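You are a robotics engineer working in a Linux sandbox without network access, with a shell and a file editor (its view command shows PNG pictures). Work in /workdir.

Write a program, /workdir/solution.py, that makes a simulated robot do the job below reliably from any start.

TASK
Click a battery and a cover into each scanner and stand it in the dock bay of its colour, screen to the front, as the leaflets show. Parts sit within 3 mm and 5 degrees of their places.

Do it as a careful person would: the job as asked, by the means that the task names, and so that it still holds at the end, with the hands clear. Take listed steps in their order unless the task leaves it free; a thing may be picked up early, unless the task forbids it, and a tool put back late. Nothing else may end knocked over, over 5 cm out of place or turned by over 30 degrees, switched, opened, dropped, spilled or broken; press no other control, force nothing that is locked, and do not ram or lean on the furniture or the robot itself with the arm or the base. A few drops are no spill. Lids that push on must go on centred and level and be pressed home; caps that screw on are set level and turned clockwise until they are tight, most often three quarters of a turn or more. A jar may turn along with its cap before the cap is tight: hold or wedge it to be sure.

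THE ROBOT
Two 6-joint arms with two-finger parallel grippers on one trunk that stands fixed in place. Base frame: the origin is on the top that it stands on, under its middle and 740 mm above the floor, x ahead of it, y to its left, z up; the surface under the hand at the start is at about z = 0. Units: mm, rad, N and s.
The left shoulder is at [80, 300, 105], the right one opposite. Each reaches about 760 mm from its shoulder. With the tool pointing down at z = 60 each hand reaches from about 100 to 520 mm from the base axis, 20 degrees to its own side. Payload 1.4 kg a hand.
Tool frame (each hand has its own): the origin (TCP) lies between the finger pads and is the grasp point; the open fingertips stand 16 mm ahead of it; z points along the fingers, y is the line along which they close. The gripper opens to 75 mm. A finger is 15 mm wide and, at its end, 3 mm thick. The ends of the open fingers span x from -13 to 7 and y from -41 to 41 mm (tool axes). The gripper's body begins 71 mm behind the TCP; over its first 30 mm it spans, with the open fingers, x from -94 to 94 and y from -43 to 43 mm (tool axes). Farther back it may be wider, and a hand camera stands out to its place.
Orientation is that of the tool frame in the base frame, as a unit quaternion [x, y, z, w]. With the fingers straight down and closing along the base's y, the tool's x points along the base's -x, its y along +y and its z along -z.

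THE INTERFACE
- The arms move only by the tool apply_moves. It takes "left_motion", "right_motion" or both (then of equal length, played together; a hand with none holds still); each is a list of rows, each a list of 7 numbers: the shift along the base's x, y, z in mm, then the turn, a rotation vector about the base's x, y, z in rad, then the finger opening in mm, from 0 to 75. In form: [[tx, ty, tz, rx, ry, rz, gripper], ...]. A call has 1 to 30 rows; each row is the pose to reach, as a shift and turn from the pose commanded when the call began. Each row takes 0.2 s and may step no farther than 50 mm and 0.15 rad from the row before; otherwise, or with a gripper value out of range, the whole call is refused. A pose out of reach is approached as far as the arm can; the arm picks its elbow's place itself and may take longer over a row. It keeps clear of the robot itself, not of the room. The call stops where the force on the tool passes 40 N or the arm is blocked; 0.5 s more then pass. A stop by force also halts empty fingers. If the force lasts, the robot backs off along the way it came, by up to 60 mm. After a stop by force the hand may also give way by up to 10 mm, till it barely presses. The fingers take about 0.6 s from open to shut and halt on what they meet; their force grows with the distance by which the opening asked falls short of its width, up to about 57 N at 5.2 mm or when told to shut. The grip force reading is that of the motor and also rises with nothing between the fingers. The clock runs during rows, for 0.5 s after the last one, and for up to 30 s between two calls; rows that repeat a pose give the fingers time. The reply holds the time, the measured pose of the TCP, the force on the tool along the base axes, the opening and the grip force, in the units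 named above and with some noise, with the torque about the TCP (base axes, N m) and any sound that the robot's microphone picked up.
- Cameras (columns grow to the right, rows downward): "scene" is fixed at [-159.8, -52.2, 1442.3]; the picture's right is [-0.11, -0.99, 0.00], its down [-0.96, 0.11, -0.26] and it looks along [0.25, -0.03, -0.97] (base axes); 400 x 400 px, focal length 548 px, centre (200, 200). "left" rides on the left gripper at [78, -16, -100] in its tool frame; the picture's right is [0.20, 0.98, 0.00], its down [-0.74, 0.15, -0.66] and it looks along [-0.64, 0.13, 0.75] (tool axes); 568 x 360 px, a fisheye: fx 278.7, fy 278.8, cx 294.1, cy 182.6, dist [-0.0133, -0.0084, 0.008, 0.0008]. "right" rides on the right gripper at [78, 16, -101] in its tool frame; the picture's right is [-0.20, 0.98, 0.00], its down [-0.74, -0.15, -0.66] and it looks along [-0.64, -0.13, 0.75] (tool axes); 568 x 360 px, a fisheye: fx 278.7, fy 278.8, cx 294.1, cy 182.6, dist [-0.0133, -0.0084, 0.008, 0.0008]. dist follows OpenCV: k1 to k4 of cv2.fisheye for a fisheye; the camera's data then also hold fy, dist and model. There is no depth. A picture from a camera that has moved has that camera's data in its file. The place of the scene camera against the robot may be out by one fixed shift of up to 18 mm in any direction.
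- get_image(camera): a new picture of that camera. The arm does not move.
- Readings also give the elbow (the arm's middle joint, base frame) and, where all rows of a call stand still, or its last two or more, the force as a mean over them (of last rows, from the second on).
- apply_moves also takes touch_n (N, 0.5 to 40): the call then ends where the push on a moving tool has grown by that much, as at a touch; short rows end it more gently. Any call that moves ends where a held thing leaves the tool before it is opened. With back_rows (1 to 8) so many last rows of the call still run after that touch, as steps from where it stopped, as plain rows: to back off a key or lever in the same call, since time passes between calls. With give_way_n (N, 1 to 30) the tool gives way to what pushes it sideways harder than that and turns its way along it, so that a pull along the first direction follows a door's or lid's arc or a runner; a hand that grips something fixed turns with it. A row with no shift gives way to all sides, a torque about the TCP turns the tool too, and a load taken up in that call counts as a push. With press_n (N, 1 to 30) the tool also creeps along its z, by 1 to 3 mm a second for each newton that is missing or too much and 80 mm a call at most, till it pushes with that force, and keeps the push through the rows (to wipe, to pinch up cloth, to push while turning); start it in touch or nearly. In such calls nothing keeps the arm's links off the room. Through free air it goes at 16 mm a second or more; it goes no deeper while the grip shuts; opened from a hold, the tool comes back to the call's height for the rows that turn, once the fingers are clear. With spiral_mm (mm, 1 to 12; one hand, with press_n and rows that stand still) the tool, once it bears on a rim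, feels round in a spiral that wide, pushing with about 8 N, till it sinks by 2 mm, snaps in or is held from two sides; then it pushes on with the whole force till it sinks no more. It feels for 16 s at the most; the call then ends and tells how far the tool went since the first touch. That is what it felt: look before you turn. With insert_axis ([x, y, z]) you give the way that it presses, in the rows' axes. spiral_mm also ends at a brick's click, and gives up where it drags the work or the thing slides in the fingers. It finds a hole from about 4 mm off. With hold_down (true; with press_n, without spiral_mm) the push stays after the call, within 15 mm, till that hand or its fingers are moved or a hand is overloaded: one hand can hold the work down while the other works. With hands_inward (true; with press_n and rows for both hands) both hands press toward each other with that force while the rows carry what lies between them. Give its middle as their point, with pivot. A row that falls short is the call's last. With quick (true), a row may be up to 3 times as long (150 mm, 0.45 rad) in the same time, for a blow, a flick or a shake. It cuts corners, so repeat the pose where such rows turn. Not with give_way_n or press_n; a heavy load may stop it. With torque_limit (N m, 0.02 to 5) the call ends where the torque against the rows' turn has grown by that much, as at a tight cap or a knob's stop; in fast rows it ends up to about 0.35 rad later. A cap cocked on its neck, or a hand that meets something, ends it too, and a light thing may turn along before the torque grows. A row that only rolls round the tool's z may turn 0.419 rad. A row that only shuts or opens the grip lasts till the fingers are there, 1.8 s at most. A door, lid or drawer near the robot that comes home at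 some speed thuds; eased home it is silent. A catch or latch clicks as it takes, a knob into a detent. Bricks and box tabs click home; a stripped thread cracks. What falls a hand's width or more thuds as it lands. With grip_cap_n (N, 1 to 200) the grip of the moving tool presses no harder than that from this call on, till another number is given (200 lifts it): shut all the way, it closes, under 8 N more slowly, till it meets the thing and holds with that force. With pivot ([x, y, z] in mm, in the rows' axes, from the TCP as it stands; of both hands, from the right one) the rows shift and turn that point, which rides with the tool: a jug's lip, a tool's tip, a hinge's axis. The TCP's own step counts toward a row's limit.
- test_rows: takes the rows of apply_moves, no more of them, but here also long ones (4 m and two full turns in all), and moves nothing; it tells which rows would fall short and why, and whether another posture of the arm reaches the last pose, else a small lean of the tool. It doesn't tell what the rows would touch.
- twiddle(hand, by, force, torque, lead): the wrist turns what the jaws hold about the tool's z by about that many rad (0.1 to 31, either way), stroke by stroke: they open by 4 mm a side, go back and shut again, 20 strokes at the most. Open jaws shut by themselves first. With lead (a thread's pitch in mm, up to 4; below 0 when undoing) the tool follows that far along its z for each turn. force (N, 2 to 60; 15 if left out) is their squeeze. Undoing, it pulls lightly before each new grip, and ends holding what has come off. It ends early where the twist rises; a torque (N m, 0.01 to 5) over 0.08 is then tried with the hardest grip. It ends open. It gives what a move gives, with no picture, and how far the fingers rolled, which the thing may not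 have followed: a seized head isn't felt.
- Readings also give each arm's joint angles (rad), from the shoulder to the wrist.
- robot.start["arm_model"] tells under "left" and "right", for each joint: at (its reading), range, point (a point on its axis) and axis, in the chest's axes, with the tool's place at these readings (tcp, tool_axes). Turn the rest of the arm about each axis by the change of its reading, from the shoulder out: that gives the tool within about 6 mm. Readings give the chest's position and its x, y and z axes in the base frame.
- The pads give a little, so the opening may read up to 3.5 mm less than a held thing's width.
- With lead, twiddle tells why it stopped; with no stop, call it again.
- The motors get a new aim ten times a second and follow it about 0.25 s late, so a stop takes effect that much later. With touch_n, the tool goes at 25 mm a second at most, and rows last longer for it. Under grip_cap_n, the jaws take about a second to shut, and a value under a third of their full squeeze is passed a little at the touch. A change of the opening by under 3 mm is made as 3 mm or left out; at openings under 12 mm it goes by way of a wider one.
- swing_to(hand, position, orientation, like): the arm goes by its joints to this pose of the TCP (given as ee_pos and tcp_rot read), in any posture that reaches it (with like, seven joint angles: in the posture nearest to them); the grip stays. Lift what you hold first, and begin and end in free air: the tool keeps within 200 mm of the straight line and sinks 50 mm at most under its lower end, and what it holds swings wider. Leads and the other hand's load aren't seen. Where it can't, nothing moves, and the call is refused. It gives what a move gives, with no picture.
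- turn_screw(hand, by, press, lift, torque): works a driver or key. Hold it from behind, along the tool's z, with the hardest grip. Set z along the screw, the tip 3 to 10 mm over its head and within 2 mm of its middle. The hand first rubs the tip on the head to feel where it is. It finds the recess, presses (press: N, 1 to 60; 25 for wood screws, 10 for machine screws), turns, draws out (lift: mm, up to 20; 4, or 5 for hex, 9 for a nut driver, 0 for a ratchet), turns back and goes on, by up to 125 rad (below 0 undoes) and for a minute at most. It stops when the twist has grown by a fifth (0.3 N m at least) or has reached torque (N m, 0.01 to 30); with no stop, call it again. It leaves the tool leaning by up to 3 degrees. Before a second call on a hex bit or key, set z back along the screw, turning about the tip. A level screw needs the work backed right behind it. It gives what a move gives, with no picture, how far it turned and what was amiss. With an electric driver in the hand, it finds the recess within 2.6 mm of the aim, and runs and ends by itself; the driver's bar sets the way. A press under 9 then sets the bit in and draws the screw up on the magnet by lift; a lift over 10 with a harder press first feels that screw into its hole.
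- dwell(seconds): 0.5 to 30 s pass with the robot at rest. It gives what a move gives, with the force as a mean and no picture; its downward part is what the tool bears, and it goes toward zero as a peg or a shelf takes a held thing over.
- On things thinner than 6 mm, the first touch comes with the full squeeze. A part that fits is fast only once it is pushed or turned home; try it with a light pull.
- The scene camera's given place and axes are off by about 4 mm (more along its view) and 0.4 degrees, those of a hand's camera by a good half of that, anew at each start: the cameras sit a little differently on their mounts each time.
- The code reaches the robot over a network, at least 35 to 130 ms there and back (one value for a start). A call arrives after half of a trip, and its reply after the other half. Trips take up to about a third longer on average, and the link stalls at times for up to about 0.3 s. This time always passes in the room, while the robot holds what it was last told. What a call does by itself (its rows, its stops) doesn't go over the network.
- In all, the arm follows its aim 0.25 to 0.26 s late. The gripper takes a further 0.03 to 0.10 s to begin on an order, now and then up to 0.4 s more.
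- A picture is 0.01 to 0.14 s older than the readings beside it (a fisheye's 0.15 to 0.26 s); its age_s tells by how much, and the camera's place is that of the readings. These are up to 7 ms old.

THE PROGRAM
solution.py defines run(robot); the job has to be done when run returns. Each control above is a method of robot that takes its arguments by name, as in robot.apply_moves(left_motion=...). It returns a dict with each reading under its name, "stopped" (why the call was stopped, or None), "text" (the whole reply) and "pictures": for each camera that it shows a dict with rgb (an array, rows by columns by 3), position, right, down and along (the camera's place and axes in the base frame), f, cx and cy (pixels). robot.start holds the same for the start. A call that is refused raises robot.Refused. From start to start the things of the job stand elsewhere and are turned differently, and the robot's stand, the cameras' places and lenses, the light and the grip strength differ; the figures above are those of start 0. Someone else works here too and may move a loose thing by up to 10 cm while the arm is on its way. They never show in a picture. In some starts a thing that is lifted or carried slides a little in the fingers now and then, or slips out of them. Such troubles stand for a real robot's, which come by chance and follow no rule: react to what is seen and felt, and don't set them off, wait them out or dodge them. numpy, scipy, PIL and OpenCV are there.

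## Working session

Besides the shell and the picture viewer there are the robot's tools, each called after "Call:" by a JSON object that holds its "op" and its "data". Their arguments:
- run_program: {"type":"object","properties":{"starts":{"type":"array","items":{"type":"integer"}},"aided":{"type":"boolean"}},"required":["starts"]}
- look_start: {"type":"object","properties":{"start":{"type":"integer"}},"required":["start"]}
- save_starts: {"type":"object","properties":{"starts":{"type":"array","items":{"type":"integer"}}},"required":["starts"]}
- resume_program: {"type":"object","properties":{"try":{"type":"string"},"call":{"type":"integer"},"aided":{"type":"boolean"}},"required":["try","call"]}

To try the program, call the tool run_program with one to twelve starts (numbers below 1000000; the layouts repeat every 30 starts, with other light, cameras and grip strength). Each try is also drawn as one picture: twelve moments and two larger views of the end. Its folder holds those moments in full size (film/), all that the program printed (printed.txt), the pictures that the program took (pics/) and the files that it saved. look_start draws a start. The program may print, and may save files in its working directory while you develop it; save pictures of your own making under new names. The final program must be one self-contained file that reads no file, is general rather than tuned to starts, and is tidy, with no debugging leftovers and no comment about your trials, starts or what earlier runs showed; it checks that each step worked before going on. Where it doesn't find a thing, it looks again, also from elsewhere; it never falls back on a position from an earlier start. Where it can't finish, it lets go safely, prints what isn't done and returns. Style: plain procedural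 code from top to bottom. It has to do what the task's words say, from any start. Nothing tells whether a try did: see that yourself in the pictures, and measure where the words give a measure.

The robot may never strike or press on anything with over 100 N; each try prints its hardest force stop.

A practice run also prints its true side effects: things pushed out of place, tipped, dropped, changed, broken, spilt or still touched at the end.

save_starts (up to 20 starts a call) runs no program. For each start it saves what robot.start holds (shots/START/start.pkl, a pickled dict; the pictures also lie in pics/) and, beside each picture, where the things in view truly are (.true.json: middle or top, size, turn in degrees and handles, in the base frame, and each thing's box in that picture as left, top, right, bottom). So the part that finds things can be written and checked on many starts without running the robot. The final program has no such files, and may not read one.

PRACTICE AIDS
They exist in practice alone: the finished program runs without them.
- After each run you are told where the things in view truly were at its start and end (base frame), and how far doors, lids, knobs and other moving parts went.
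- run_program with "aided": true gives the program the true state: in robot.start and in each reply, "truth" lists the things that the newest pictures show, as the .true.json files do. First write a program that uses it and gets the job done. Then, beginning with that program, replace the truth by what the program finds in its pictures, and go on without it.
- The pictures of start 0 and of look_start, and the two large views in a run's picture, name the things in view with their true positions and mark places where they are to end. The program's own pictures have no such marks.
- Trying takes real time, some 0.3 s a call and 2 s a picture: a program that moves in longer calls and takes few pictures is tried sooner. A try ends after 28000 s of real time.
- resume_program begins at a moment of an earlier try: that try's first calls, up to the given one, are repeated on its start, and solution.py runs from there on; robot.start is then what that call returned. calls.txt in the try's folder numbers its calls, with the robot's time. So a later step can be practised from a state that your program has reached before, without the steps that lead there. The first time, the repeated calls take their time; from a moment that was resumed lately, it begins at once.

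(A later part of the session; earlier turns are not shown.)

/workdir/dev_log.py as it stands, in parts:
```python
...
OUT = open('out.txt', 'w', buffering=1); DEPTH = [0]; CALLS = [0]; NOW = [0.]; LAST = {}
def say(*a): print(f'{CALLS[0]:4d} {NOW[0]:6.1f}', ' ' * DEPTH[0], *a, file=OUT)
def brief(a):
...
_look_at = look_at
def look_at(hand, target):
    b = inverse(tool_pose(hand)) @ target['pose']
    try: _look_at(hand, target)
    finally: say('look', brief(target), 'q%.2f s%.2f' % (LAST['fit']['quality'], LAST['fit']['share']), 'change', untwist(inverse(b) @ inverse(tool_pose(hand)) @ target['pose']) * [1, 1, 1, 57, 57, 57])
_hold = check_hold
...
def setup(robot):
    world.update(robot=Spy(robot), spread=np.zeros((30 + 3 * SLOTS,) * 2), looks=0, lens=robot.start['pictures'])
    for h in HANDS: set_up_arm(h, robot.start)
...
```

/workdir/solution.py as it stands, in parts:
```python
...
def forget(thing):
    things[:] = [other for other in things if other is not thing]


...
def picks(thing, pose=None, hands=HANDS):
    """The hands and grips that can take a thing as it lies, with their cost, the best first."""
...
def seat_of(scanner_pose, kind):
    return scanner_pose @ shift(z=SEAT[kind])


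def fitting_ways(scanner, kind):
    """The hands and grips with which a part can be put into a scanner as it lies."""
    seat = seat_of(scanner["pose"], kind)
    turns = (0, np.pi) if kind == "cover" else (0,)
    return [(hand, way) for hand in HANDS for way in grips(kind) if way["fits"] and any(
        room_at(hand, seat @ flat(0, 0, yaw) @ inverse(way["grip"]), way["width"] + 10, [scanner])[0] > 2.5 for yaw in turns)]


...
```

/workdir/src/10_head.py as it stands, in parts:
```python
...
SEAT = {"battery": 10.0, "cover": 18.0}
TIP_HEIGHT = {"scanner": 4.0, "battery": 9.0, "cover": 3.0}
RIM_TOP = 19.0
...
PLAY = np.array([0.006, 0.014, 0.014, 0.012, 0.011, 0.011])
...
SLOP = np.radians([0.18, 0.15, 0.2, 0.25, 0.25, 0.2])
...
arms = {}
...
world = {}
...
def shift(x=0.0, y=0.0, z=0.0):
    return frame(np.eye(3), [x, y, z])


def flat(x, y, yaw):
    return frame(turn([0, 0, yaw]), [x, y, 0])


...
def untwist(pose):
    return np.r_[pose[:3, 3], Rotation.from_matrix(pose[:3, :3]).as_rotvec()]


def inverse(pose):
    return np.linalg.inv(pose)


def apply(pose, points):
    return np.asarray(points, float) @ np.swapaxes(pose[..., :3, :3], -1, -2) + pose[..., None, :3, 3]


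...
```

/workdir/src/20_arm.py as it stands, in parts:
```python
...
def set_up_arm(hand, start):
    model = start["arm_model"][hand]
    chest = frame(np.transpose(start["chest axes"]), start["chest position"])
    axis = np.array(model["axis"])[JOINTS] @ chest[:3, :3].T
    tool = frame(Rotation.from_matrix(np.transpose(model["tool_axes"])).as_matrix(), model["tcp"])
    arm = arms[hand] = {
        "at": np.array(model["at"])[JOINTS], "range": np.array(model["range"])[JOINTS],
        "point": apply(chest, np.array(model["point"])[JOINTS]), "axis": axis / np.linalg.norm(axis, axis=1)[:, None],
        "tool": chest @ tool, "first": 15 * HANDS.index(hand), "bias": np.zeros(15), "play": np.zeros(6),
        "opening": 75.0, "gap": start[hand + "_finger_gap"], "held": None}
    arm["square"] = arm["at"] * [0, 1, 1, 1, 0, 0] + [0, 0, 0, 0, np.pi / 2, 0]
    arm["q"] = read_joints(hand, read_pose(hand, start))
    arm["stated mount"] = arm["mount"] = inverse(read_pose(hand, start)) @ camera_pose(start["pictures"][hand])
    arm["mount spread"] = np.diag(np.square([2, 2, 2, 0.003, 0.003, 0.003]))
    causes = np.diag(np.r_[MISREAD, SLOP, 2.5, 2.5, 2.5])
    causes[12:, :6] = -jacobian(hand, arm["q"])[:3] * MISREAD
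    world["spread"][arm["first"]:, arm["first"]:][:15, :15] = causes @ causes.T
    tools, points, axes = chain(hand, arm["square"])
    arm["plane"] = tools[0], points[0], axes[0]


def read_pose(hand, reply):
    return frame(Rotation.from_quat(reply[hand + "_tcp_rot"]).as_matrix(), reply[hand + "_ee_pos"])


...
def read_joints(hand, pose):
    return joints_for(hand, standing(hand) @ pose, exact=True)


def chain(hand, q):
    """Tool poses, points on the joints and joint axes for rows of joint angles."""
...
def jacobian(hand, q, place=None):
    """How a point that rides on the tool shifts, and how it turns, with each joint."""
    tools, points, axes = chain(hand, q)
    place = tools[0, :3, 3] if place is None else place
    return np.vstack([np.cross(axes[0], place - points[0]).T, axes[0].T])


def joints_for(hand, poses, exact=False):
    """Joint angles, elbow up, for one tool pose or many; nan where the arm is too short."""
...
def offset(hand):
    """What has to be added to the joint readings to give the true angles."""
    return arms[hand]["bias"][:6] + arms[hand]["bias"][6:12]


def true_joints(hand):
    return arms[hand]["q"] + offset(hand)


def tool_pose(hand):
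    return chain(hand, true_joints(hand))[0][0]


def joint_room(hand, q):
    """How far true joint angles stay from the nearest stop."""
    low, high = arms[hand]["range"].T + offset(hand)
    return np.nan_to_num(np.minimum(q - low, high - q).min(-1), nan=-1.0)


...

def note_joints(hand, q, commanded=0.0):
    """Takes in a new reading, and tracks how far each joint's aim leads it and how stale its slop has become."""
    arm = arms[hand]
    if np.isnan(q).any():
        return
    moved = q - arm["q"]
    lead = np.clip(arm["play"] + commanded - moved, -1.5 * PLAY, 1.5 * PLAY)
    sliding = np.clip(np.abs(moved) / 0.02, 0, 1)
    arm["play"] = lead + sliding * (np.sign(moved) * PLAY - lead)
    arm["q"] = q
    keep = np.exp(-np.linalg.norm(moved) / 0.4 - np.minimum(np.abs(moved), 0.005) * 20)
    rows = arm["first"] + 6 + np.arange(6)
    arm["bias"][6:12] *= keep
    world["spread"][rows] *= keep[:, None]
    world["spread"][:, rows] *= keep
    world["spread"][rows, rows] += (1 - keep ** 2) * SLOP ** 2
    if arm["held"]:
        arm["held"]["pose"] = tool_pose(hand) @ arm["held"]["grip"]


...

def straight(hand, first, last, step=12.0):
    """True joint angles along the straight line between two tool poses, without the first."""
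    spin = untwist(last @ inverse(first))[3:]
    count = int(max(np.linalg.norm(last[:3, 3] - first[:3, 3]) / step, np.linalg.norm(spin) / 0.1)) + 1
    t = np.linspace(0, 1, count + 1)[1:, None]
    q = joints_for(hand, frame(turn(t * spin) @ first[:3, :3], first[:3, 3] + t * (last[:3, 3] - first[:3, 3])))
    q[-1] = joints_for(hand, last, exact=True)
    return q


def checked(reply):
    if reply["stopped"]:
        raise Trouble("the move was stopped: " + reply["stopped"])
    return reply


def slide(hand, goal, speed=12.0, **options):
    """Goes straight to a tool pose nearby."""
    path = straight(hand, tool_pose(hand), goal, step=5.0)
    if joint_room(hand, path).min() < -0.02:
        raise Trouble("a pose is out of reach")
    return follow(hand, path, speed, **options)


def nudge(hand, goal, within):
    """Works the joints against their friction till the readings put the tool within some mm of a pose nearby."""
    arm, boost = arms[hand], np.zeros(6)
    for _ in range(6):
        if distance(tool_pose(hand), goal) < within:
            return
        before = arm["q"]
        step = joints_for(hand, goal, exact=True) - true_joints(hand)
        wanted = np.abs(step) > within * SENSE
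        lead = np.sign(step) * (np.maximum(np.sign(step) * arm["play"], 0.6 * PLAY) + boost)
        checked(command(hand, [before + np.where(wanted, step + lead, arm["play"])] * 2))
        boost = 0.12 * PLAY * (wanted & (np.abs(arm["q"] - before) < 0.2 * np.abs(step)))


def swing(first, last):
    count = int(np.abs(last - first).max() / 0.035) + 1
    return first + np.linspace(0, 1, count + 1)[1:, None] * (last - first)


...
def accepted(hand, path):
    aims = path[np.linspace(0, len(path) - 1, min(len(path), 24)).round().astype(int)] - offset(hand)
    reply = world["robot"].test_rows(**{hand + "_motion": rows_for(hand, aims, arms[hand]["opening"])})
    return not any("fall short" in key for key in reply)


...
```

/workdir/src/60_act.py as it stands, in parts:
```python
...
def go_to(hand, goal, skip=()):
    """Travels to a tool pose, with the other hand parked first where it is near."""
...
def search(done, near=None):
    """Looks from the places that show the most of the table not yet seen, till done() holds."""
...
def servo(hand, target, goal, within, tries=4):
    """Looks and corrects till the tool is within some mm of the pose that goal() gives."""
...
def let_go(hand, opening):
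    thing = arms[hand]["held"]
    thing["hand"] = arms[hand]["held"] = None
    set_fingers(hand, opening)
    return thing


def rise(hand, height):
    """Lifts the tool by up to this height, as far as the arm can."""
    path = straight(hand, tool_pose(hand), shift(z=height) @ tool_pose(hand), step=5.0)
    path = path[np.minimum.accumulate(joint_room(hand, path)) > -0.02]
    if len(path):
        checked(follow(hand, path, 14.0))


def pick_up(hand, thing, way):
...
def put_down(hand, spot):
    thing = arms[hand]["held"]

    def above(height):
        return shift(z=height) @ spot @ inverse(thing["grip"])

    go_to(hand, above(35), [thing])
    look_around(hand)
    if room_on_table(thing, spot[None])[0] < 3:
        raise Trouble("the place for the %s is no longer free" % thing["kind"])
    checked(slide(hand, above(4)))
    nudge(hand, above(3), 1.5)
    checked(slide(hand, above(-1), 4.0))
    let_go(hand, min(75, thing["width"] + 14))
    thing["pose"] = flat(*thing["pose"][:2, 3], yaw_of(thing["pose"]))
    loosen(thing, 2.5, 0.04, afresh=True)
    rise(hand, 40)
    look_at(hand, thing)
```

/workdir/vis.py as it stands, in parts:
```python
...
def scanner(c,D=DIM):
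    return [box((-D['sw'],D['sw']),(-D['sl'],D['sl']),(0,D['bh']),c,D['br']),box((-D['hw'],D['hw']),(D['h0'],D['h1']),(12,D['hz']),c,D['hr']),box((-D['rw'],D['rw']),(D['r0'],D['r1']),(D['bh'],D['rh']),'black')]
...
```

```bash
cd /workdir
python3 - <<'E'
p='/workdir/src/20_arm.py'; s=open(p).read()
a=s.index('def note_joints'); b=s.index('def straight')
s=s[:a]+'''def note_joints(hand, q, commanded=0.0, plan=None):
    """Takes in a new reading. Tracks how far each joint's aim leads its motor, and its link lags behind that."""
    arm = arms[hand]
    if np.isnan(q).any():
        return
    moved, run = q - arm["q"], np.zeros(6)
    track = q if plan is None else plan + np.linspace(0, 1, len(plan) + 1)[1:, None] * (q - plan[-1])
    for step in np.diff(np.vstack([arm["q"], track]), axis=0):
        arm["lag"], run = np.clip(arm["lag"] + step, -LASH, LASH), np.clip(run + step / 0.02, -1, 1)
    arm["q"], arm["play"] = q, arm["play"] + commanded - moved
    if plan is not None:
        arm["play"] += run ** 2 * np.clip(np.sign(run) * PLAY - arm["play"], -PLAY, PLAY)
    keep = np.exp(-np.linalg.norm(moved) / 0.4 - np.minimum(np.abs(moved), 0.005) * 20)
    rows = arm["first"] + 6 + np.arange(6)
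    arm["bias"][6:12] *= keep
    world["spread"][rows] *= keep[:, None]
    world["spread"][:, rows] *= keep
    world["spread"][rows, rows] += (1 - keep ** 2) * SLOP ** 2
    if arm["held"]:
        arm["held"]["pose"] = tool_pose(hand) @ arm["held"]["grip"]


def rows_for(hand, aims):
    """Rows of apply_moves that take the joints' aims through these values."""
    arm = arms[hand]
    tools = chain(hand, np.vstack([arm["q"] + arm["play"], aims]))[0]
    turns = Rotation.from_matrix(tools[:, :3, :3] @ tools[0, :3, :3].T).as_rotvec()
    for last, spin in zip(turns, turns[1:]):
        if np.linalg.norm(spin - last) > np.pi:
            spin *= 1 - 2 * np.pi / np.linalg.norm(spin)
    return np.c_[tools[:, :3, 3] - tools[0, :3, 3], turns, np.full(len(turns), arm["opening"])][1:].tolist()


def command(hand, aims, plan=None, **options):
    """One call of apply_moves. plan holds where the motors are expected on the way, if they move freely."""
    arm = arms[hand]
    before = arm["q"] + arm["play"]
    reply = world["robot"].apply_moves(**{hand + "_motion": rows_for(hand, aims)}, **options)
    note_joints(hand, read_joints(hand, read_pose(hand, reply)), aims[-1] - before, None if reply["stopped"] else plan)
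    arm["gap"], arm["force"] = reply[hand + "_finger_gap"], np.array(reply[hand + "_contact_force"])
    if reply["stopped"]:
        arm["play"] = np.zeros(6)
    if "snap" in reply["text"] or "click" in reply["text"]:
        world["clicks"] += 1
    return reply


def relax(hand):
    """Takes back any push."""
    arm = arms[hand]
    spare = arm["play"] - np.clip(arm["play"], -PLAY, PLAY)
    if (np.abs(spare) > PLAY).any():
        steps = np.linspace(0, 1, int(np.abs(spare).max() / 0.025) + 2)[1:, None]
        command(hand, arm["q"] + arm["play"] - steps * spare)


def follow(hand, path, speed=40.0, rest=2, free=True, **options):
    """Runs along rows of true joint angles, at this many mm a row. Each aim leads its joint by friction and backlash."""
    arm = arms[hand]
    relax(hand)
    path = np.vstack([true_joints(hand), path])
    tools = chain(hand, path)[0]
    turned = Rotation.from_matrix(tools[1:, :3, :3] @ np.swapaxes(tools[:-1, :3, :3], 1, 2)).magnitude()
    length = np.maximum(np.linalg.norm(np.diff(tools[:, :3, 3], axis=0), axis=1) / speed, turned / min(0.1, speed / 250))
    length = np.r_[0, np.cumsum(length + 1e-6)]
    steps = np.linspace(0, length[-1], int(np.ceil(length[-1])) + 1)
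    path = np.transpose([np.interp(steps, length, column) for column in path.T]) - offset(hand)
    reply, lead, lag, motors, aims = None, arm["play"], arm["lag"], [], []
    for last, q in zip(path, path[1:]):
        share, way = np.clip(np.abs(q - last) / 0.002, 0, 1), np.sign(q - last)
        lead, lag = lead + share * (way * PLAY - lead), lag + share * (way * LASH - lag)
        motors.append(q + lag - arm["lag"])
        aims.append(motors[-1] + lead)
    for some in np.array_split(np.arange(len(aims)), len(aims) // 26 + 1):
        some = np.r_[some, [-1] * rest] if some[-1] == len(aims) - 1 else some
        reply = command(hand, np.array(aims)[some], np.array(motors)[some] if free else None, **options)
        if reply["stopped"]:
            break
    return reply


'''+s[b:]
s=s.replace('rows_for(hand, aims, arms[hand]["opening"])','rows_for(hand, aims)')
s=s.replace('return arms[hand]["bias"][:6] + arms[hand]["bias"][6:12]','return arms[hand]["bias"][:6] + arms[hand]["bias"][6:12] - arms[hand]["lag"]')
s=s.replace('"play": np.zeros(6),','"play": np.zeros(6), "lag": np.zeros(6),')
s=s.replace('''np.sign(step) * (np.maximum(np.sign(step) * arm["play"], 0.6 * PLAY) + boost)''','''np.sign(step) * (np.maximum(np.sign(step) * arm["play"], 0.6 * PLAY) + boost + LASH) - arm["lag"]''')
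s=s.replace('''def swing(first''','''def push(hand, goal, force):
    """Adds a downward force at the fingertips, and steers them toward a tool pose meanwhile."""
    arm, q = arms[hand], true_joints(hand)
    tips = apply(tool_pose(hand), [[0, 0, 14]])[0]
    step = -jacobian(hand, q, tips)[2] * force / STIFFNESS
    step += 0.7 * (joints_for(hand, shift(z=tool_pose(hand)[2, 3] - goal[2, 3]) @ goal, exact=True) - q)
    return command(hand, arm["q"] + arm["play"] + np.outer([0.25, 0.5, 0.75, 1, 1], np.nan_to_num(step)))


def swing(first''')
open(p,'w').write(s)
p='/workdir/src/10_head.py'; s=open(p).read()
s=s.replace('SENSE =','LASH = np.full(6, 0.002)\nSTIFFNESS = np.array([80, 80, 80, 10, 10, 10]) * 1000.0\nSENSE =')
s=s.replace('"battery": 9.0, "cover": 3.0}','"battery": 10.5, "cover": 3.0}')
open(p,'w').write(s)
p='/workdir/src/60_act.py'; s=open(p).read()
s=s.replace('''    thing = arms[hand]["held"]
    thing["hand"] = arms''','''    thing = arms[hand]["held"]
    relax(hand)
    thing["hand"] = arms''')
s=s.replace('checked(slide(hand, above(-1), 4.0))','checked(slide(hand, above(-1), 4.0, free=False))')
open(p,'w').write(s)
p='/workdir/dev_log.py'; s=open(p).read()
s=s.replace("looks=0,","looks=0, clicks=0,")
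s=s.replace("def say(*a): print(f'{CALLS[0]:4d} {NOW[0]:6.1f}',","T0 = time.time(); QLOG = []\ndef say(*a): print(f'{CALLS[0]:4d} {NOW[0]:4.0f} {time.time() - T0:4.0f}',")
s=s.replace("    try: _look_at(hand, target)\n","    try: _look_at(hand, target); QLOG.append(('look', hand, arms[hand]['q'].copy(), true_joints(hand), inverse(tool_pose(hand)) @ target['pose'], target['slot']))\n")
s+='''_note = note_joints
def note_joints(hand, q, commanded=0.0, plan=None):
    _note(hand, q, commanded, plan); QLOG.append(('q', hand, q, commanded, plan, arms[hand]['play'].copy(), arms[hand].get('force'), bool(arms[hand]['held'])))
'''
open(p,'w').write(s)
E
cat > dev_x5.py <<'E'
def tr(name):
    return [(t['centre'],t['yaw'],t.get('tilt')) for t in LAST.get('truth',[]) if name in t['name'] and abs(t['centre'][1]-world['sc']['pose'][1,3])<30 and abs(t['centre'][0]-world['sc']['pose'][0,3])<30]
def fit_part(hand,part,scanner):
    kind=part['kind']; arm=arms[hand]
    turns=[flat(0,0,y) for y in ((0,np.pi) if kind=='cover' else (0,))]
    T=max(turns,key=lambda T: joint_room(hand,joints_for(hand,seat_of(scanner['pose'],kind)@T@inverse(part['grip']))))
    def above(h): return shift(z=h)@seat_of(scanner['pose'],kind)@T@inverse(part['grip'])
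    def rel(): return untwist(inverse(seat_of(scanner['pose'],kind)@T)@tool_pose(hand)@part['grip'])*[1,1,1,57,57,57]
    go_to(hand,above(35))
    servo(hand,scanner,lambda:above(30),3)
    checked(slide(hand,above(14)))
    servo(hand,scanner,lambda:above(13),0.7,tries=5)
    say('rel',rel(),arm['force'])
    slide(hand,above(4),4.0,free=False); look_at(hand,scanner); say('rel',rel(),'F',arm['force'],tr(kind),tr('parcel scanner'))
    c=world['clicks']
    for k in range(9):
        r=push(hand,above(0),4.0); b=rel(); look_at(hand,scanner); say('push',k,b,'rel',rel(),'F',arm['force'],'lead',arm['play']*1000,'tau',jacobian(hand,true_joints(hand)).T[:,:3]@arm['force']/1000,tr(kind),tr('parcel scanner'))
        if r['stopped'] or world['clicks']>c: say(r['text']); break
    relax(hand); say('relaxed',rel(),arm['force'])
    let_go(hand,part['width']+10); forget(part); scanner[kind]=True
    rise(hand,30); look_at(hand,scanner); say(tr(kind),tr('parcel scanner'))
def run(robot):
    setup(robot)
    try:
        search(lambda: len(things)>=13)
        sc=world['sc']=min([t for t in things if t['kind']=='scanner'],key=lambda t:abs(t['pose'][1,3]))
        for kind in ('battery','cover'):
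            W=fitting_ways(sc,kind)
            O=sorted([(c,h,w,t) for t in things if t['kind']==kind for c,h,w in picks(t) if any(h==a and w is b for a,b in W)],key=lambda o:o[0])
            c,h,w,t=O[0]
            pick_up(h,t,w); fit_part(h,t,sc)
    except Exception: traceback.print_exc(file=OUT)
    pickle.dump(QLOG,open('q.pkl','wb'))
E
cat src/*.py dev_log.py dev_x5.py > solution.py; python3 -c "import solution"
```

```text
(no output)
```

Call:
{"op": "run_program", "data": {"starts": [7,2], "aided": true}}

```text
start 7: the program ran to its end; ended at 186 s after 181 calls; force stops 0; side effects: none; picture: runs/010_start7/film.png
truly, at the start (base frame, mm): parcel scanner middle [269.0, -10.0, 14.0], turned -81.0 degrees; parcel scanner middle [318.0, -208.0, 14.0], turned -83.0 degrees; parcel scanner middle [274.0, 107.0, 14.0], turned -100.0 degrees; parcel scanner middle [294.0, -109.0, 14.0], turned -84.0 degrees; scanner battery middle [245.0, 188.0, 9.0], turned -87.0 degrees; battery cover middle [216.0, -305.0, 7.0], turned -120.0 degrees; scanner battery middle [162.0, 213.0, 9.0], turned 166.0 degrees; battery cover middle [229.0, -436.0, 7.0], turned -68.0 degrees; scanner battery middle [446.0, 252.0, 9.0], turned 86.0 degrees; battery cover middle [371.0, -323.0, 7.0], turned -108.0 degrees; scanner battery middle [349.0, 304.0, 9.0], turned -67.0 degrees; battery cover middle [391.0, -450.0, 7.0], turned -84.0 degrees; leaflet middle [604.0, -297.0, 133.0], turned -90.0 degrees; leaflet middle [612.0, 187.0, 133.0], turned -91.0 degrees; trial parcel middle [795.0, 248.0, 25.0], turned 98.0 degrees; trial parcel middle [803.0, 406.0, 88.0], turned 97.0 degrees
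truly, at the end (base frame, mm): parcel scanner middle [269.0, -12.0, 14.0], turned -81.0 degrees; parcel scanner middle [318.0, -208.0, 14.0], turned -83.0 degrees; parcel scanner middle [274.0, 107.0, 14.0], turned -100.0 degrees; parcel scanner middle [294.0, -109.0, 14.0], turned -84.0 degrees; scanner battery middle [269.0, -12.0, 19.0], turned -82.0 degrees; battery cover middle [216.0, -305.0, 7.0], turned -120.0 degrees; scanner battery middle [162.0, 213.0, 9.0], turned 166.0 degrees; battery cover middle [269.0, -12.0, 25.0], turned 99.0 degrees; scanner battery middle [446.0, 252.0, 9.0], turned 86.0 degrees; battery cover middle [371.0, -323.0, 7.0], turned -108.0 degrees; scanner battery middle [349.0, 304.0, 9.0], turned -67.0 degrees; battery cover middle [391.0, -450.0, 7.0], turned -84.0 degrees; leaflet middle [612.0, 187.0, 133.0], turned -91.0 degrees; leaflet middle [604.0, -297.0, 133.0], turned -90.0 degrees

start 2: the program ran to its end; ended at 152 s after 142 calls; force stops 0; side effects: none; picture: runs/010_start2/film.png
truly, at the start (base frame, mm): parcel scanner middle [261.0, -62.0, 14.0], turned -86.0 degrees; parcel scanner middle [322.0, -273.0, 14.0], turned -96.0 degrees; parcel scanner middle [274.0, 42.0, 14.0], turned -82.0 degrees; parcel scanner middle [318.0, -186.0, 14.0], turned -90.0 degrees; scanner battery middle [228.0, 131.0, 9.0], turned -49.0 degrees; battery cover middle [161.0, -327.0, 7.0], turned -95.0 degrees; scanner battery middle [183.0, 226.0, 9.0], turned -116.0 degrees; battery cover middle [151.0, -419.0, 7.0], turned -121.0 degrees; scanner battery middle [455.0, 185.0, 9.0], turned -86.0 degrees; battery cover middle [266.0, -356.0, 7.0], turned -80.0 degrees; scanner battery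 middle [445.0, 247.0, 9.0], turned -110.0 degrees; battery cover middle [348.0, -465.0, 7.0], turned -31.0 degrees; leaflet middle [604.0, -347.0, 133.0], turned -90.0 degrees; leaflet middle [603.0, 118.0, 133.0], turned -89.0 degrees; trial parcel middle [795.0, -452.0, 23.0], turned 83.0 degrees
truly, at the end (base frame, mm): parcel scanner middle [261.0, -62.0, 14.0], turned -86.0 degrees; parcel scanner middle [322.0, -273.0, 14.0], turned -96.0 degrees; parcel scanner middle [273.0, 42.0, 14.0], turned -82.0 degrees; parcel scanner middle [318.0, -186.0, 14.0], turned -90.0 degrees; scanner battery middle [273.0, 42.0, 19.0], turned -82.0 degrees; battery cover middle [161.0, -327.0, 7.0], turned -95.0 degrees; scanner battery middle [183.0, 226.0, 9.0], turned -116.0 degrees; battery cover middle [151.0, -419.0, 7.0], turned -121.0 degrees; battery cover middle [266.0, -356.0, 7.0], turned -80.0 degrees; scanner battery middle [445.0, 247.0, 9.0], turned -110.0 degrees; battery cover middle [273.0, 42.0, 25.0], turned 98.0 degrees; leaflet middle [603.0, 118.0, 133.0], turned -89.0 degrees
```

```bash
cd /workdir; cat runs/010_start7/out.txt | grep -v 'hold q\|travel\|survey' | cut -c1-330 | sed 's/  */ /g'
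```

```text
 0 0 0 search fn
 30 39 40 pick_up left battery[245. 188.] way0.0
 34 45 46 servo left battery[244. 187.] fn 3
 35 45 47 look battery[244. 188.] q0.72 s1.00 change [-0.17 0.09 0.11 0.01 0.02 0.07]
 36 48 48 nudge 1.8 -> 1.8 in 0 [-0.55 -0.56 -1.6 0.22 -0.39 -0.28]
 37 48 48 look battery[244. 187.] q0.72 s1.00 change [ 0.3 -0.94 -0.13 -0.12 -0.01 -0.06]
 38 49 49 servo left battery[244. 187.] fn 1.2
 39 49 50 look battery[244. 187.] q0.76 s1.00 change [ 0.54 -0.3 0.58 0.08 -0.1 0.05]
 45 55 54 nudge 2.9 -> 0.6 in 6 [-0.02 -0.13 -0.63 -0.07 0.04 0.1 ]
 46 55 54 look battery[244. 187.] q0.76 s1.00 change [ 0.11 0.43 0.51 0.11 -0.05 0.04]
 46 55 54 close_on left battery[244. 187.] 36
 53 66 65 servo left redscanner[269. -10.] fn 3
 54 66 66 look redscanner[269. -11.] q1.00 s0.50 change [ 1.96 -2.57 2.27 -0.17 -0.39 -0.22]
 56 68 68 nudge 3.1 -> 1.9 in 2 [-1.79 -0.56 -0.49 0.14 0.01 -0.3 ]
 57 68 69 look redscanner[269. -11.] q1.00 s0.51 change [ 0.85 0.11 0.85 0.02 -0.17 -0.05]
 58 69 71 servo left redscanner[269. -11.] fn 0.7
 59 69 72 look redscanner[269. -11.] q0.99 s0.52 change [ 0.56 -1.53 0.51 -0.12 -0.09 -0.12]
 65 75 78 nudge 2.0 -> 0.8 in 6 [-0.71 -0.13 -0.14 0.09 0.11 -0.49]
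 66 75 79 look redscanner[269. -11.] q1.00 s0.53 change [ 1.33 -0.76 1.21 -0.04 -0.21 -0.04]
 72 81 85 nudge 2.1 -> 1.0 in 6 [-0.54 0.14 -0.78 0.19 -0.06 -0.07]
 73 81 86 look redscanner[269. -11.] q0.99 s0.53 change [-0.05 0.07 0.23 -0.03 -0.03 0.02]
 74 82 87 nudge 0.8 -> 0.4 in 1 [-0.13 0.19 0.27 -0.18 0.21 -0.12]
 75 82 88 look redscanner[269. -11.] q0.99 s0.53 change [-0.23 -0.32 0.21 -0.04 -0.01 0. ]
 75 82 88 rel [-0.07 0.34 12.52 -0.09 0.2 0.13] [-3.1 2.5 -1.3]
 77 84 91 look redscanner[269. -11.] q1.00 s0.52 change [ 0.96 0.51 0.61 0.09 -0.15 -0.01]
 77 84 91 rel [ 0.02 -0.48 7.71 -0. -0.02 0.11] F [ 2.2 -1. 5.4] [([269.0, -10.0, 26.0], -81.0, 0)] [([269.0, -10.0, 14.0], -81.0, 0)]
 79 86 93 look redscanner[269. -11.] q1.00 s0.54 change [ 0.23 0.12 0.31 0.04 -0.01 -0.1 ]
 79 86 93 push 0 [ 0.23 -0.32 6.29 0.02 -0.08 -0.11] rel [-0.02 -0.43 6.02 -0.03 -0.07 -0.01] F [ 0.2 -0.2 7.1] lead [ 9.03 33.21 30.06 -25.94 9.6 -8.57] tau [-0.02 -2.5 -1.66 0.1 -0.27 0.01] [([269.0, -10.0, 25.0], -82.0, 0)] [([269.0, -10.0, 14.0], -81.0, 0)]
 81 87 96 look redscanner[268. -11.] q1.00 s0.54 change [-0.05 -0.09 -0.18 0.04 -0. -0.01]
 81 87 96 push 1 [-0.09 -0.47 5.24 -0.03 -0.09 -0.04] rel [-0.04 -0.37 5.4 -0.04 -0.09 -0.03] F [ 0.2 0.5 10.5] lead [ 9.06 49.53 39. -33.03 23.11 -7.8 ] tau [-0.17 -3.66 -2.26 0.31 -0.32 -0.02] [([269.0, -10.0, 24.0], -82.0, 0)] [([269.0, -10.0, 14.0], -81.0, 0)]
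 83 89 99 look redscanner[269. -11.] q0.96 s0.54 change [ 0.14 0.13 0.15 0.06 -0.05 0.01]
 83 89 99 push 2 [ 0.1 -0.29 4.83 -0.01 -0.15 -0.03] rel [-0.03 -0.4 4.68 -0.03 -0.1 -0.05] F [-1.1 -0.1 14.6] lead [ 9.49 67.44 44.97 -38.08 38.15 -6.88] tau [ 0.36 -5.07 -3.06 0.5 -0.71 -0. ] [([269.0, -10.0, 23.0], -82.0, 0)] [([269.0, -10.0, 14.0], -81.0, 0)]
 85 91 101 look redscanner[269. -11.] q0.94 s0.54 change [ 0.09 0.01 0.27 0.04 -0.08 0. ]
 85 91 101 push 3 [ 0.04 -0.38 4.04 -0.03 -0.1 -0.05] rel [-0.03 -0.38 3.78 -0.08 -0.03 -0.06] F [-0.4 -0.2 18.2] lead [ 7.38 82.88 54.29 -45.32 53.47 -6.74] tau [ 0.16 -6.36 -4.01 0.47 -0.77 0.01] [([269.0, -10.0, 23.0], -82.0, 0)] [([269.0, -10.0, 14.0], -81.0, 0)]
 86 92 103 SOUND heard: snap
 87 92 104 look redscanner[268. -11.] q1.00 s0.54 change [ 0.13 0.14 0.45 0.08 -0.09 -0.02]
 87 92 104 push 4 [ 0.07 -0.35 0.68 -0.13 0.05 -0.06] rel [-0.05 -0.49 0.39 0.05 0.15 -0.05] F [-0.8 0.6 19.5] lead [ 7.69 94.29 57.01 -44.13 70.06 -6.87] tau [ 0.12 -6.75 -4.01 0.73 -0.78 -0.03] [([269.0, -10.0, 19.0], -82.0, 0)] [([269.0, -10.0, 14.0], -81.0, 0)]
 87 92 104 t: 92.3
left_ee_pos: [265.5, -7.6, 37.8]
left_tcp_rot: [-0.105, 0.994, -0.005, -0.031]
left_contact_force: [-0.8, 0.6, 19.5]
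left_moment: [-0.19, -0.34, 0.05]
left_finger_gap: 35.0
left_finger_force: 58.4
left_joint angles: [0.852, 0.515, 0.0, 1.536, 1.119, 1.515, 1.063]
left_elbow: [159.1, 187.0, 334.9]
right_ee_pos: [259.5, -315.4, 166.8]
right_tcp_rot: [-0.005, 0.997, 0.006, 0.083]
right_contact_force: [-1.5, 0.6, -0.8]
right_moment: [-0.03, 0.01, -0.08]
right_finger_gap: 74.9
right_finger_force: 0.0
right_joint angles: [-0.08, -0.241, 0.0, 1.854, 1.365, 1.543, -0.087]
right_elbow: [17.1, -296.9, 360.9]
left joints allow a turn about the tool's z of: [3.316, -0.873]
chest position: [-0.0, 0.1, 104.9]
chest axes: [[1.0, 0.0, 0.0002], [0.0, 1.0, 0.0], [-0.0002, 0.0, 1.0]]
heard: snap
 88 94 106 relaxed [ 0.3 -0.94 0.71 -0.07 0.02 -0.1 ] [-0.4 0.3 3.8]
 88 94 106 let_go left 46
 91 97 109 look redscanner[268. -12.] q0.94 s0.76 change [ 3.56 -2.18 2.66 -0.08 -0.57 -0.09]
 91 97 109 [([269.0, -12.0, 19.0], -82.0, 0)] [([269.0, -12.0, 14.0], -81.0, 0)]
 91 97 110 pick_up right cover[ 232. -438.] way0.0
 98 109 118 servo right cover[ 231. -438.] fn 3
 99 109 119 look cover[ 231. -438.] q1.00 s1.00 change [-0.05 -0.12 0.23 0.02 0.05 0.05]
 101 112 120 nudge 3.3 -> 1.1 in 2 [-0.09 0.48 0.97 0.05 -0.05 0.6 ]
 102 112 121 look cover[ 231. -438.] q1.00 s1.00 change [-1.62 -0.58 1.11 -0. 0.29 0.06]
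 103 113 122 servo right cover[ 231. -438.] fn 1.2
 104 113 123 look cover[ 231. -438.] q0.96 s1.00 change [-2.65 -0.63 1.28 -0.08 0.45 0.02]
 112 121 128 nudge 3.7 -> 0.9 in 6 [ 0.25 -0.59 0.57 0.12 -0.04 -0.09]
 113 121 128 look cover[ 232. -438.] q0.99 s1.00 change [-1.87 -0.58 1.49 0.01 0.4 0.12]
 118 126 131 nudge 3.1 -> 0.8 in 5 [ 0.57 0.48 -0.33 -0.15 0.13 -0.04]
 118 126 131 close_on right cover[ 232. -438.] 52
 124 137 142 servo right redscanner[268. -13.] fn 3
 125 137 143 look redscanner[268. -13.] q1.00 s0.27 change [ 0.17 -0.49 0.6 0.02 0.06 -0. ]
 130 142 148 nudge 2.7 -> 1.3 in 4 [ 0.13 1.12 -0.49 -0.05 0.07 0.57]
 131 142 149 look redscanner[268. -13.] q0.84 s0.31 change [-0.72 0.08 1.1 0.03 0.12 -0.03]
 132 143 150 servo right redscanner[268. -13.] fn 0.7
 133 143 151 look redscanner[268. -12.] q1.00 s0.30 change [ 0.2 -0.56 -1.15 -0.37 -0.14 -0.02]
 138 148 156 nudge 4.0 -> 0.3 in 5 [ 0.27 -0.02 -0.11 -0. 0.21 -0.23]
 139 148 157 look redscanner[268. -12.] q1.00 s0.31 change [-0.71 -1.54 0.53 -0.12 0.14 0.17]
 145 154 163 nudge 1.3 -> 1.1 in 6 [-0.7 -0.87 0.18 0.01 -0.04 0.16]
 146 154 164 look redscanner[268. -12.] q1.00 s0.32 change [ 0.19 -0.84 -0.54 -0.15 0.01 -0.03]
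 151 159 169 nudge 1.6 -> 0.5 in 5 [ 0.05 -0.44 -0.05 0.18 -0.02 0.26]
 152 159 170 look redscanner[268. -11.] q0.98 s0.35 change [-1.32 -0.2 0.3 0. 0.13 0.05]
 158 165 176 nudge 1.7 -> 2.1 in 6 [-1.89 0.79 -0.35 -0.3 -0.18 0.34]
 159 165 177 look redscanner[268. -12.] q0.99 s0.32 change [ 0.98 0.18 0.87 -0.03 -0.03 -0.11]
 165 171 183 nudge 2.5 -> 1.7 in 6 [-0.42 0.5 -1.54 -0.27 -0.32 0.17]
 165 171 183 rel [-0.58 0.54 14.54 0.32 0.27 -0.17] [-1.3 -1.1 -1.1]
 167 173 185 look redscanner[268. -11.] q0.99 s0.26 change [-0.56 -0.97 0.48 -0.04 0.02 0.04]
 167 173 185 rel [-0.01 0.06 5.57 0.34 0.44 0.09] F [-0.8 0.1 0.8] [([269.0, -12.0, 31.0], 99.0, 0)] [([269.0, -12.0, 14.0], -81.0, 0)]
 169 174 188 look redscanner[268. -12.] q0.95 s0.31 change [ 0.43 -0.36 0.2 -0.06 0. 0.04]
 169 174 188 push 0 [ 0.73 -0.78 1.46 -0.2 -0.04 0.17] rel [ 0.32 -0.39 1.23 -0.1 -0.01 0.12] F [-0.8 -0.9 3.5] lead [ 11.36 29.39 12.58 -12.35 6.89 -6.06] tau [ 0.06 -1.06 -0.37 0.41 -0.12 -0.03] [([268.0, -13.0, 26.0], 99.0, 1)] [([269.0, -12.0, 14.0], -81.0, 0)]
 171 176 191 look redscanner[268. -11.] q0.95 s0.31 change [-0.27 0.29 0.24 0.02 0.05 0. ]
 171 176 191 push 1 [ 0.01 -0.09 1.12 -0.03 0.07 0.16] rel [ 0.29 -0.36 0.83 -0.05 -0. 0.16] F [-1.1 -1.7 7.2] lead [ 10.6 43.83 22.96 -26.34 17.77 -4.34] tau [-0. -2.22 -0.9 0.73 -0.19 -0.07] [([268.0, -13.0, 26.0], 99.0, 1)] [([269.0, -12.0, 14.0], -81.0, 0)]
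 173 178 193 look redscanner[268. -11.] q0.94 s0.32 change [ 0.18 -0.08 -0.41 -0.04 -0.03 -0. ]
 173 178 193 push 2 [ 0.32 -0.4 0.17 -0.01 -0.01 0.18] rel [ 0.12 -0.33 0.65 0.09 0.03 0.19] F [-2. -3.4 10.7] lead [ 10.07 59.07 31.49 -38.8 30.23 -3.45] tau [-0.06 -3.24 -1.06 1.3 -0.25 -0.13] [([268.0, -12.0, 26.0], 99.0, 1)] [([269.0, -12.0, 14.0], -81.0, 0)]
 175 180 196 look redscanner[268. -11.] q0.94 s0.32 change [ 0.24 -0.21 -0.5 -0.07 -0.05 -0. ]
 175 180 196 push 3 [ 0.32 -0.6 0.1 0.05 -0. 0.19] rel [ 0.12 -0.41 0.58 0.04 0.07 0.18] F [-0.3 -0.1 14.5] lead [ 9.45 76.6 38.43 -49.71 41.7 -1.83] tau [ 0.07 -4.72 -2.97 0.56 -0.48 -0. ] [([268.0, -12.0, 26.0], 99.0, 1)] [([269.0, -12.0, 14.0], -81.0, 0)]
 176 181 198 SOUND heard: snap
 177 181 199 look redscanner[268. -11.] q0.95 s0.32 change [0.12 0.01 0.46 0.04 0.04 0.03]
 177 181 199 push 4 [ 0.16 -0.15 0.26 0.12 0.05 0.18] rel [ 0.02 0.22 -0.23 0.08 0.02 0.1 ] F [-2.3 -2.9 18.6] lead [ 9.43 91.94 45.78 -59.22 54.41 0.47] tau [ 0.12 -5.84 -2.78 1.52 -0.58 -0.11] [([269.0, -12.0, 25.0], 99.0, 0)] [([269.0, -12.0, 14.0], -81.0, 0)]
 177 181 199 t: 181.3
left_ee_pos: [254.4, 311.0, 166.0]
left_tcp_rot: [-0.036, 0.998, -0.038, 0.042]
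left_contact_force: [0.2, -0.1, -0.7]
left_moment: [0.02, -0.02, 0.01]
left_finger_gap: 46.0
left_finger_force: 0.1
left_joint angles: [-0.117, -0.185, 0.0, 1.82, 1.429, 1.489, -0.042]
left_elbow: [31.8, 296.7, 365.1]
right_ee_pos: [259.8, 1.9, 36.0]
right_tcp_rot: [-0.08, 0.996, 0.027, 0.007]
right_contact_force: [-2.3, -2.9, 18.6]
right_moment: [0.43, -0.24, -0.03]
right_finger_gap: 51.7
right_finger_force: 57.7
right_joint angles: [0.892, 0.463, 0.0, 1.606, 1.025, 1.543, 0.733]
right_elbow: [146.9, -192.9, 341.0]
right joints allow a turn about the tool's z of: [1.222, -2.967]
chest position: [-0.0, 0.1, 104.9]
chest axes: [[1.0, 0.0, 0.0002], [0.0, 1.0, 0.0], [-0.0002, 0.0, 1.0]]
heard: snap
 178 183 201 relaxed [-0.13 0.33 0.68 0.13 0.07 0.1 ] [-0.9 -1.2 4.1]
 178 183 201 let_go right 62
 181 186 203 look redscanner[267. -11.] q0.93 s0.91 change [-0.16 -1.36 2.25 0.09 0.22 0.09]
 181 186 203 [([269.0, -12.0, 25.0], 99.0, 0)] [([269.0, -12.0, 14.0], -81.0, 0)]
```

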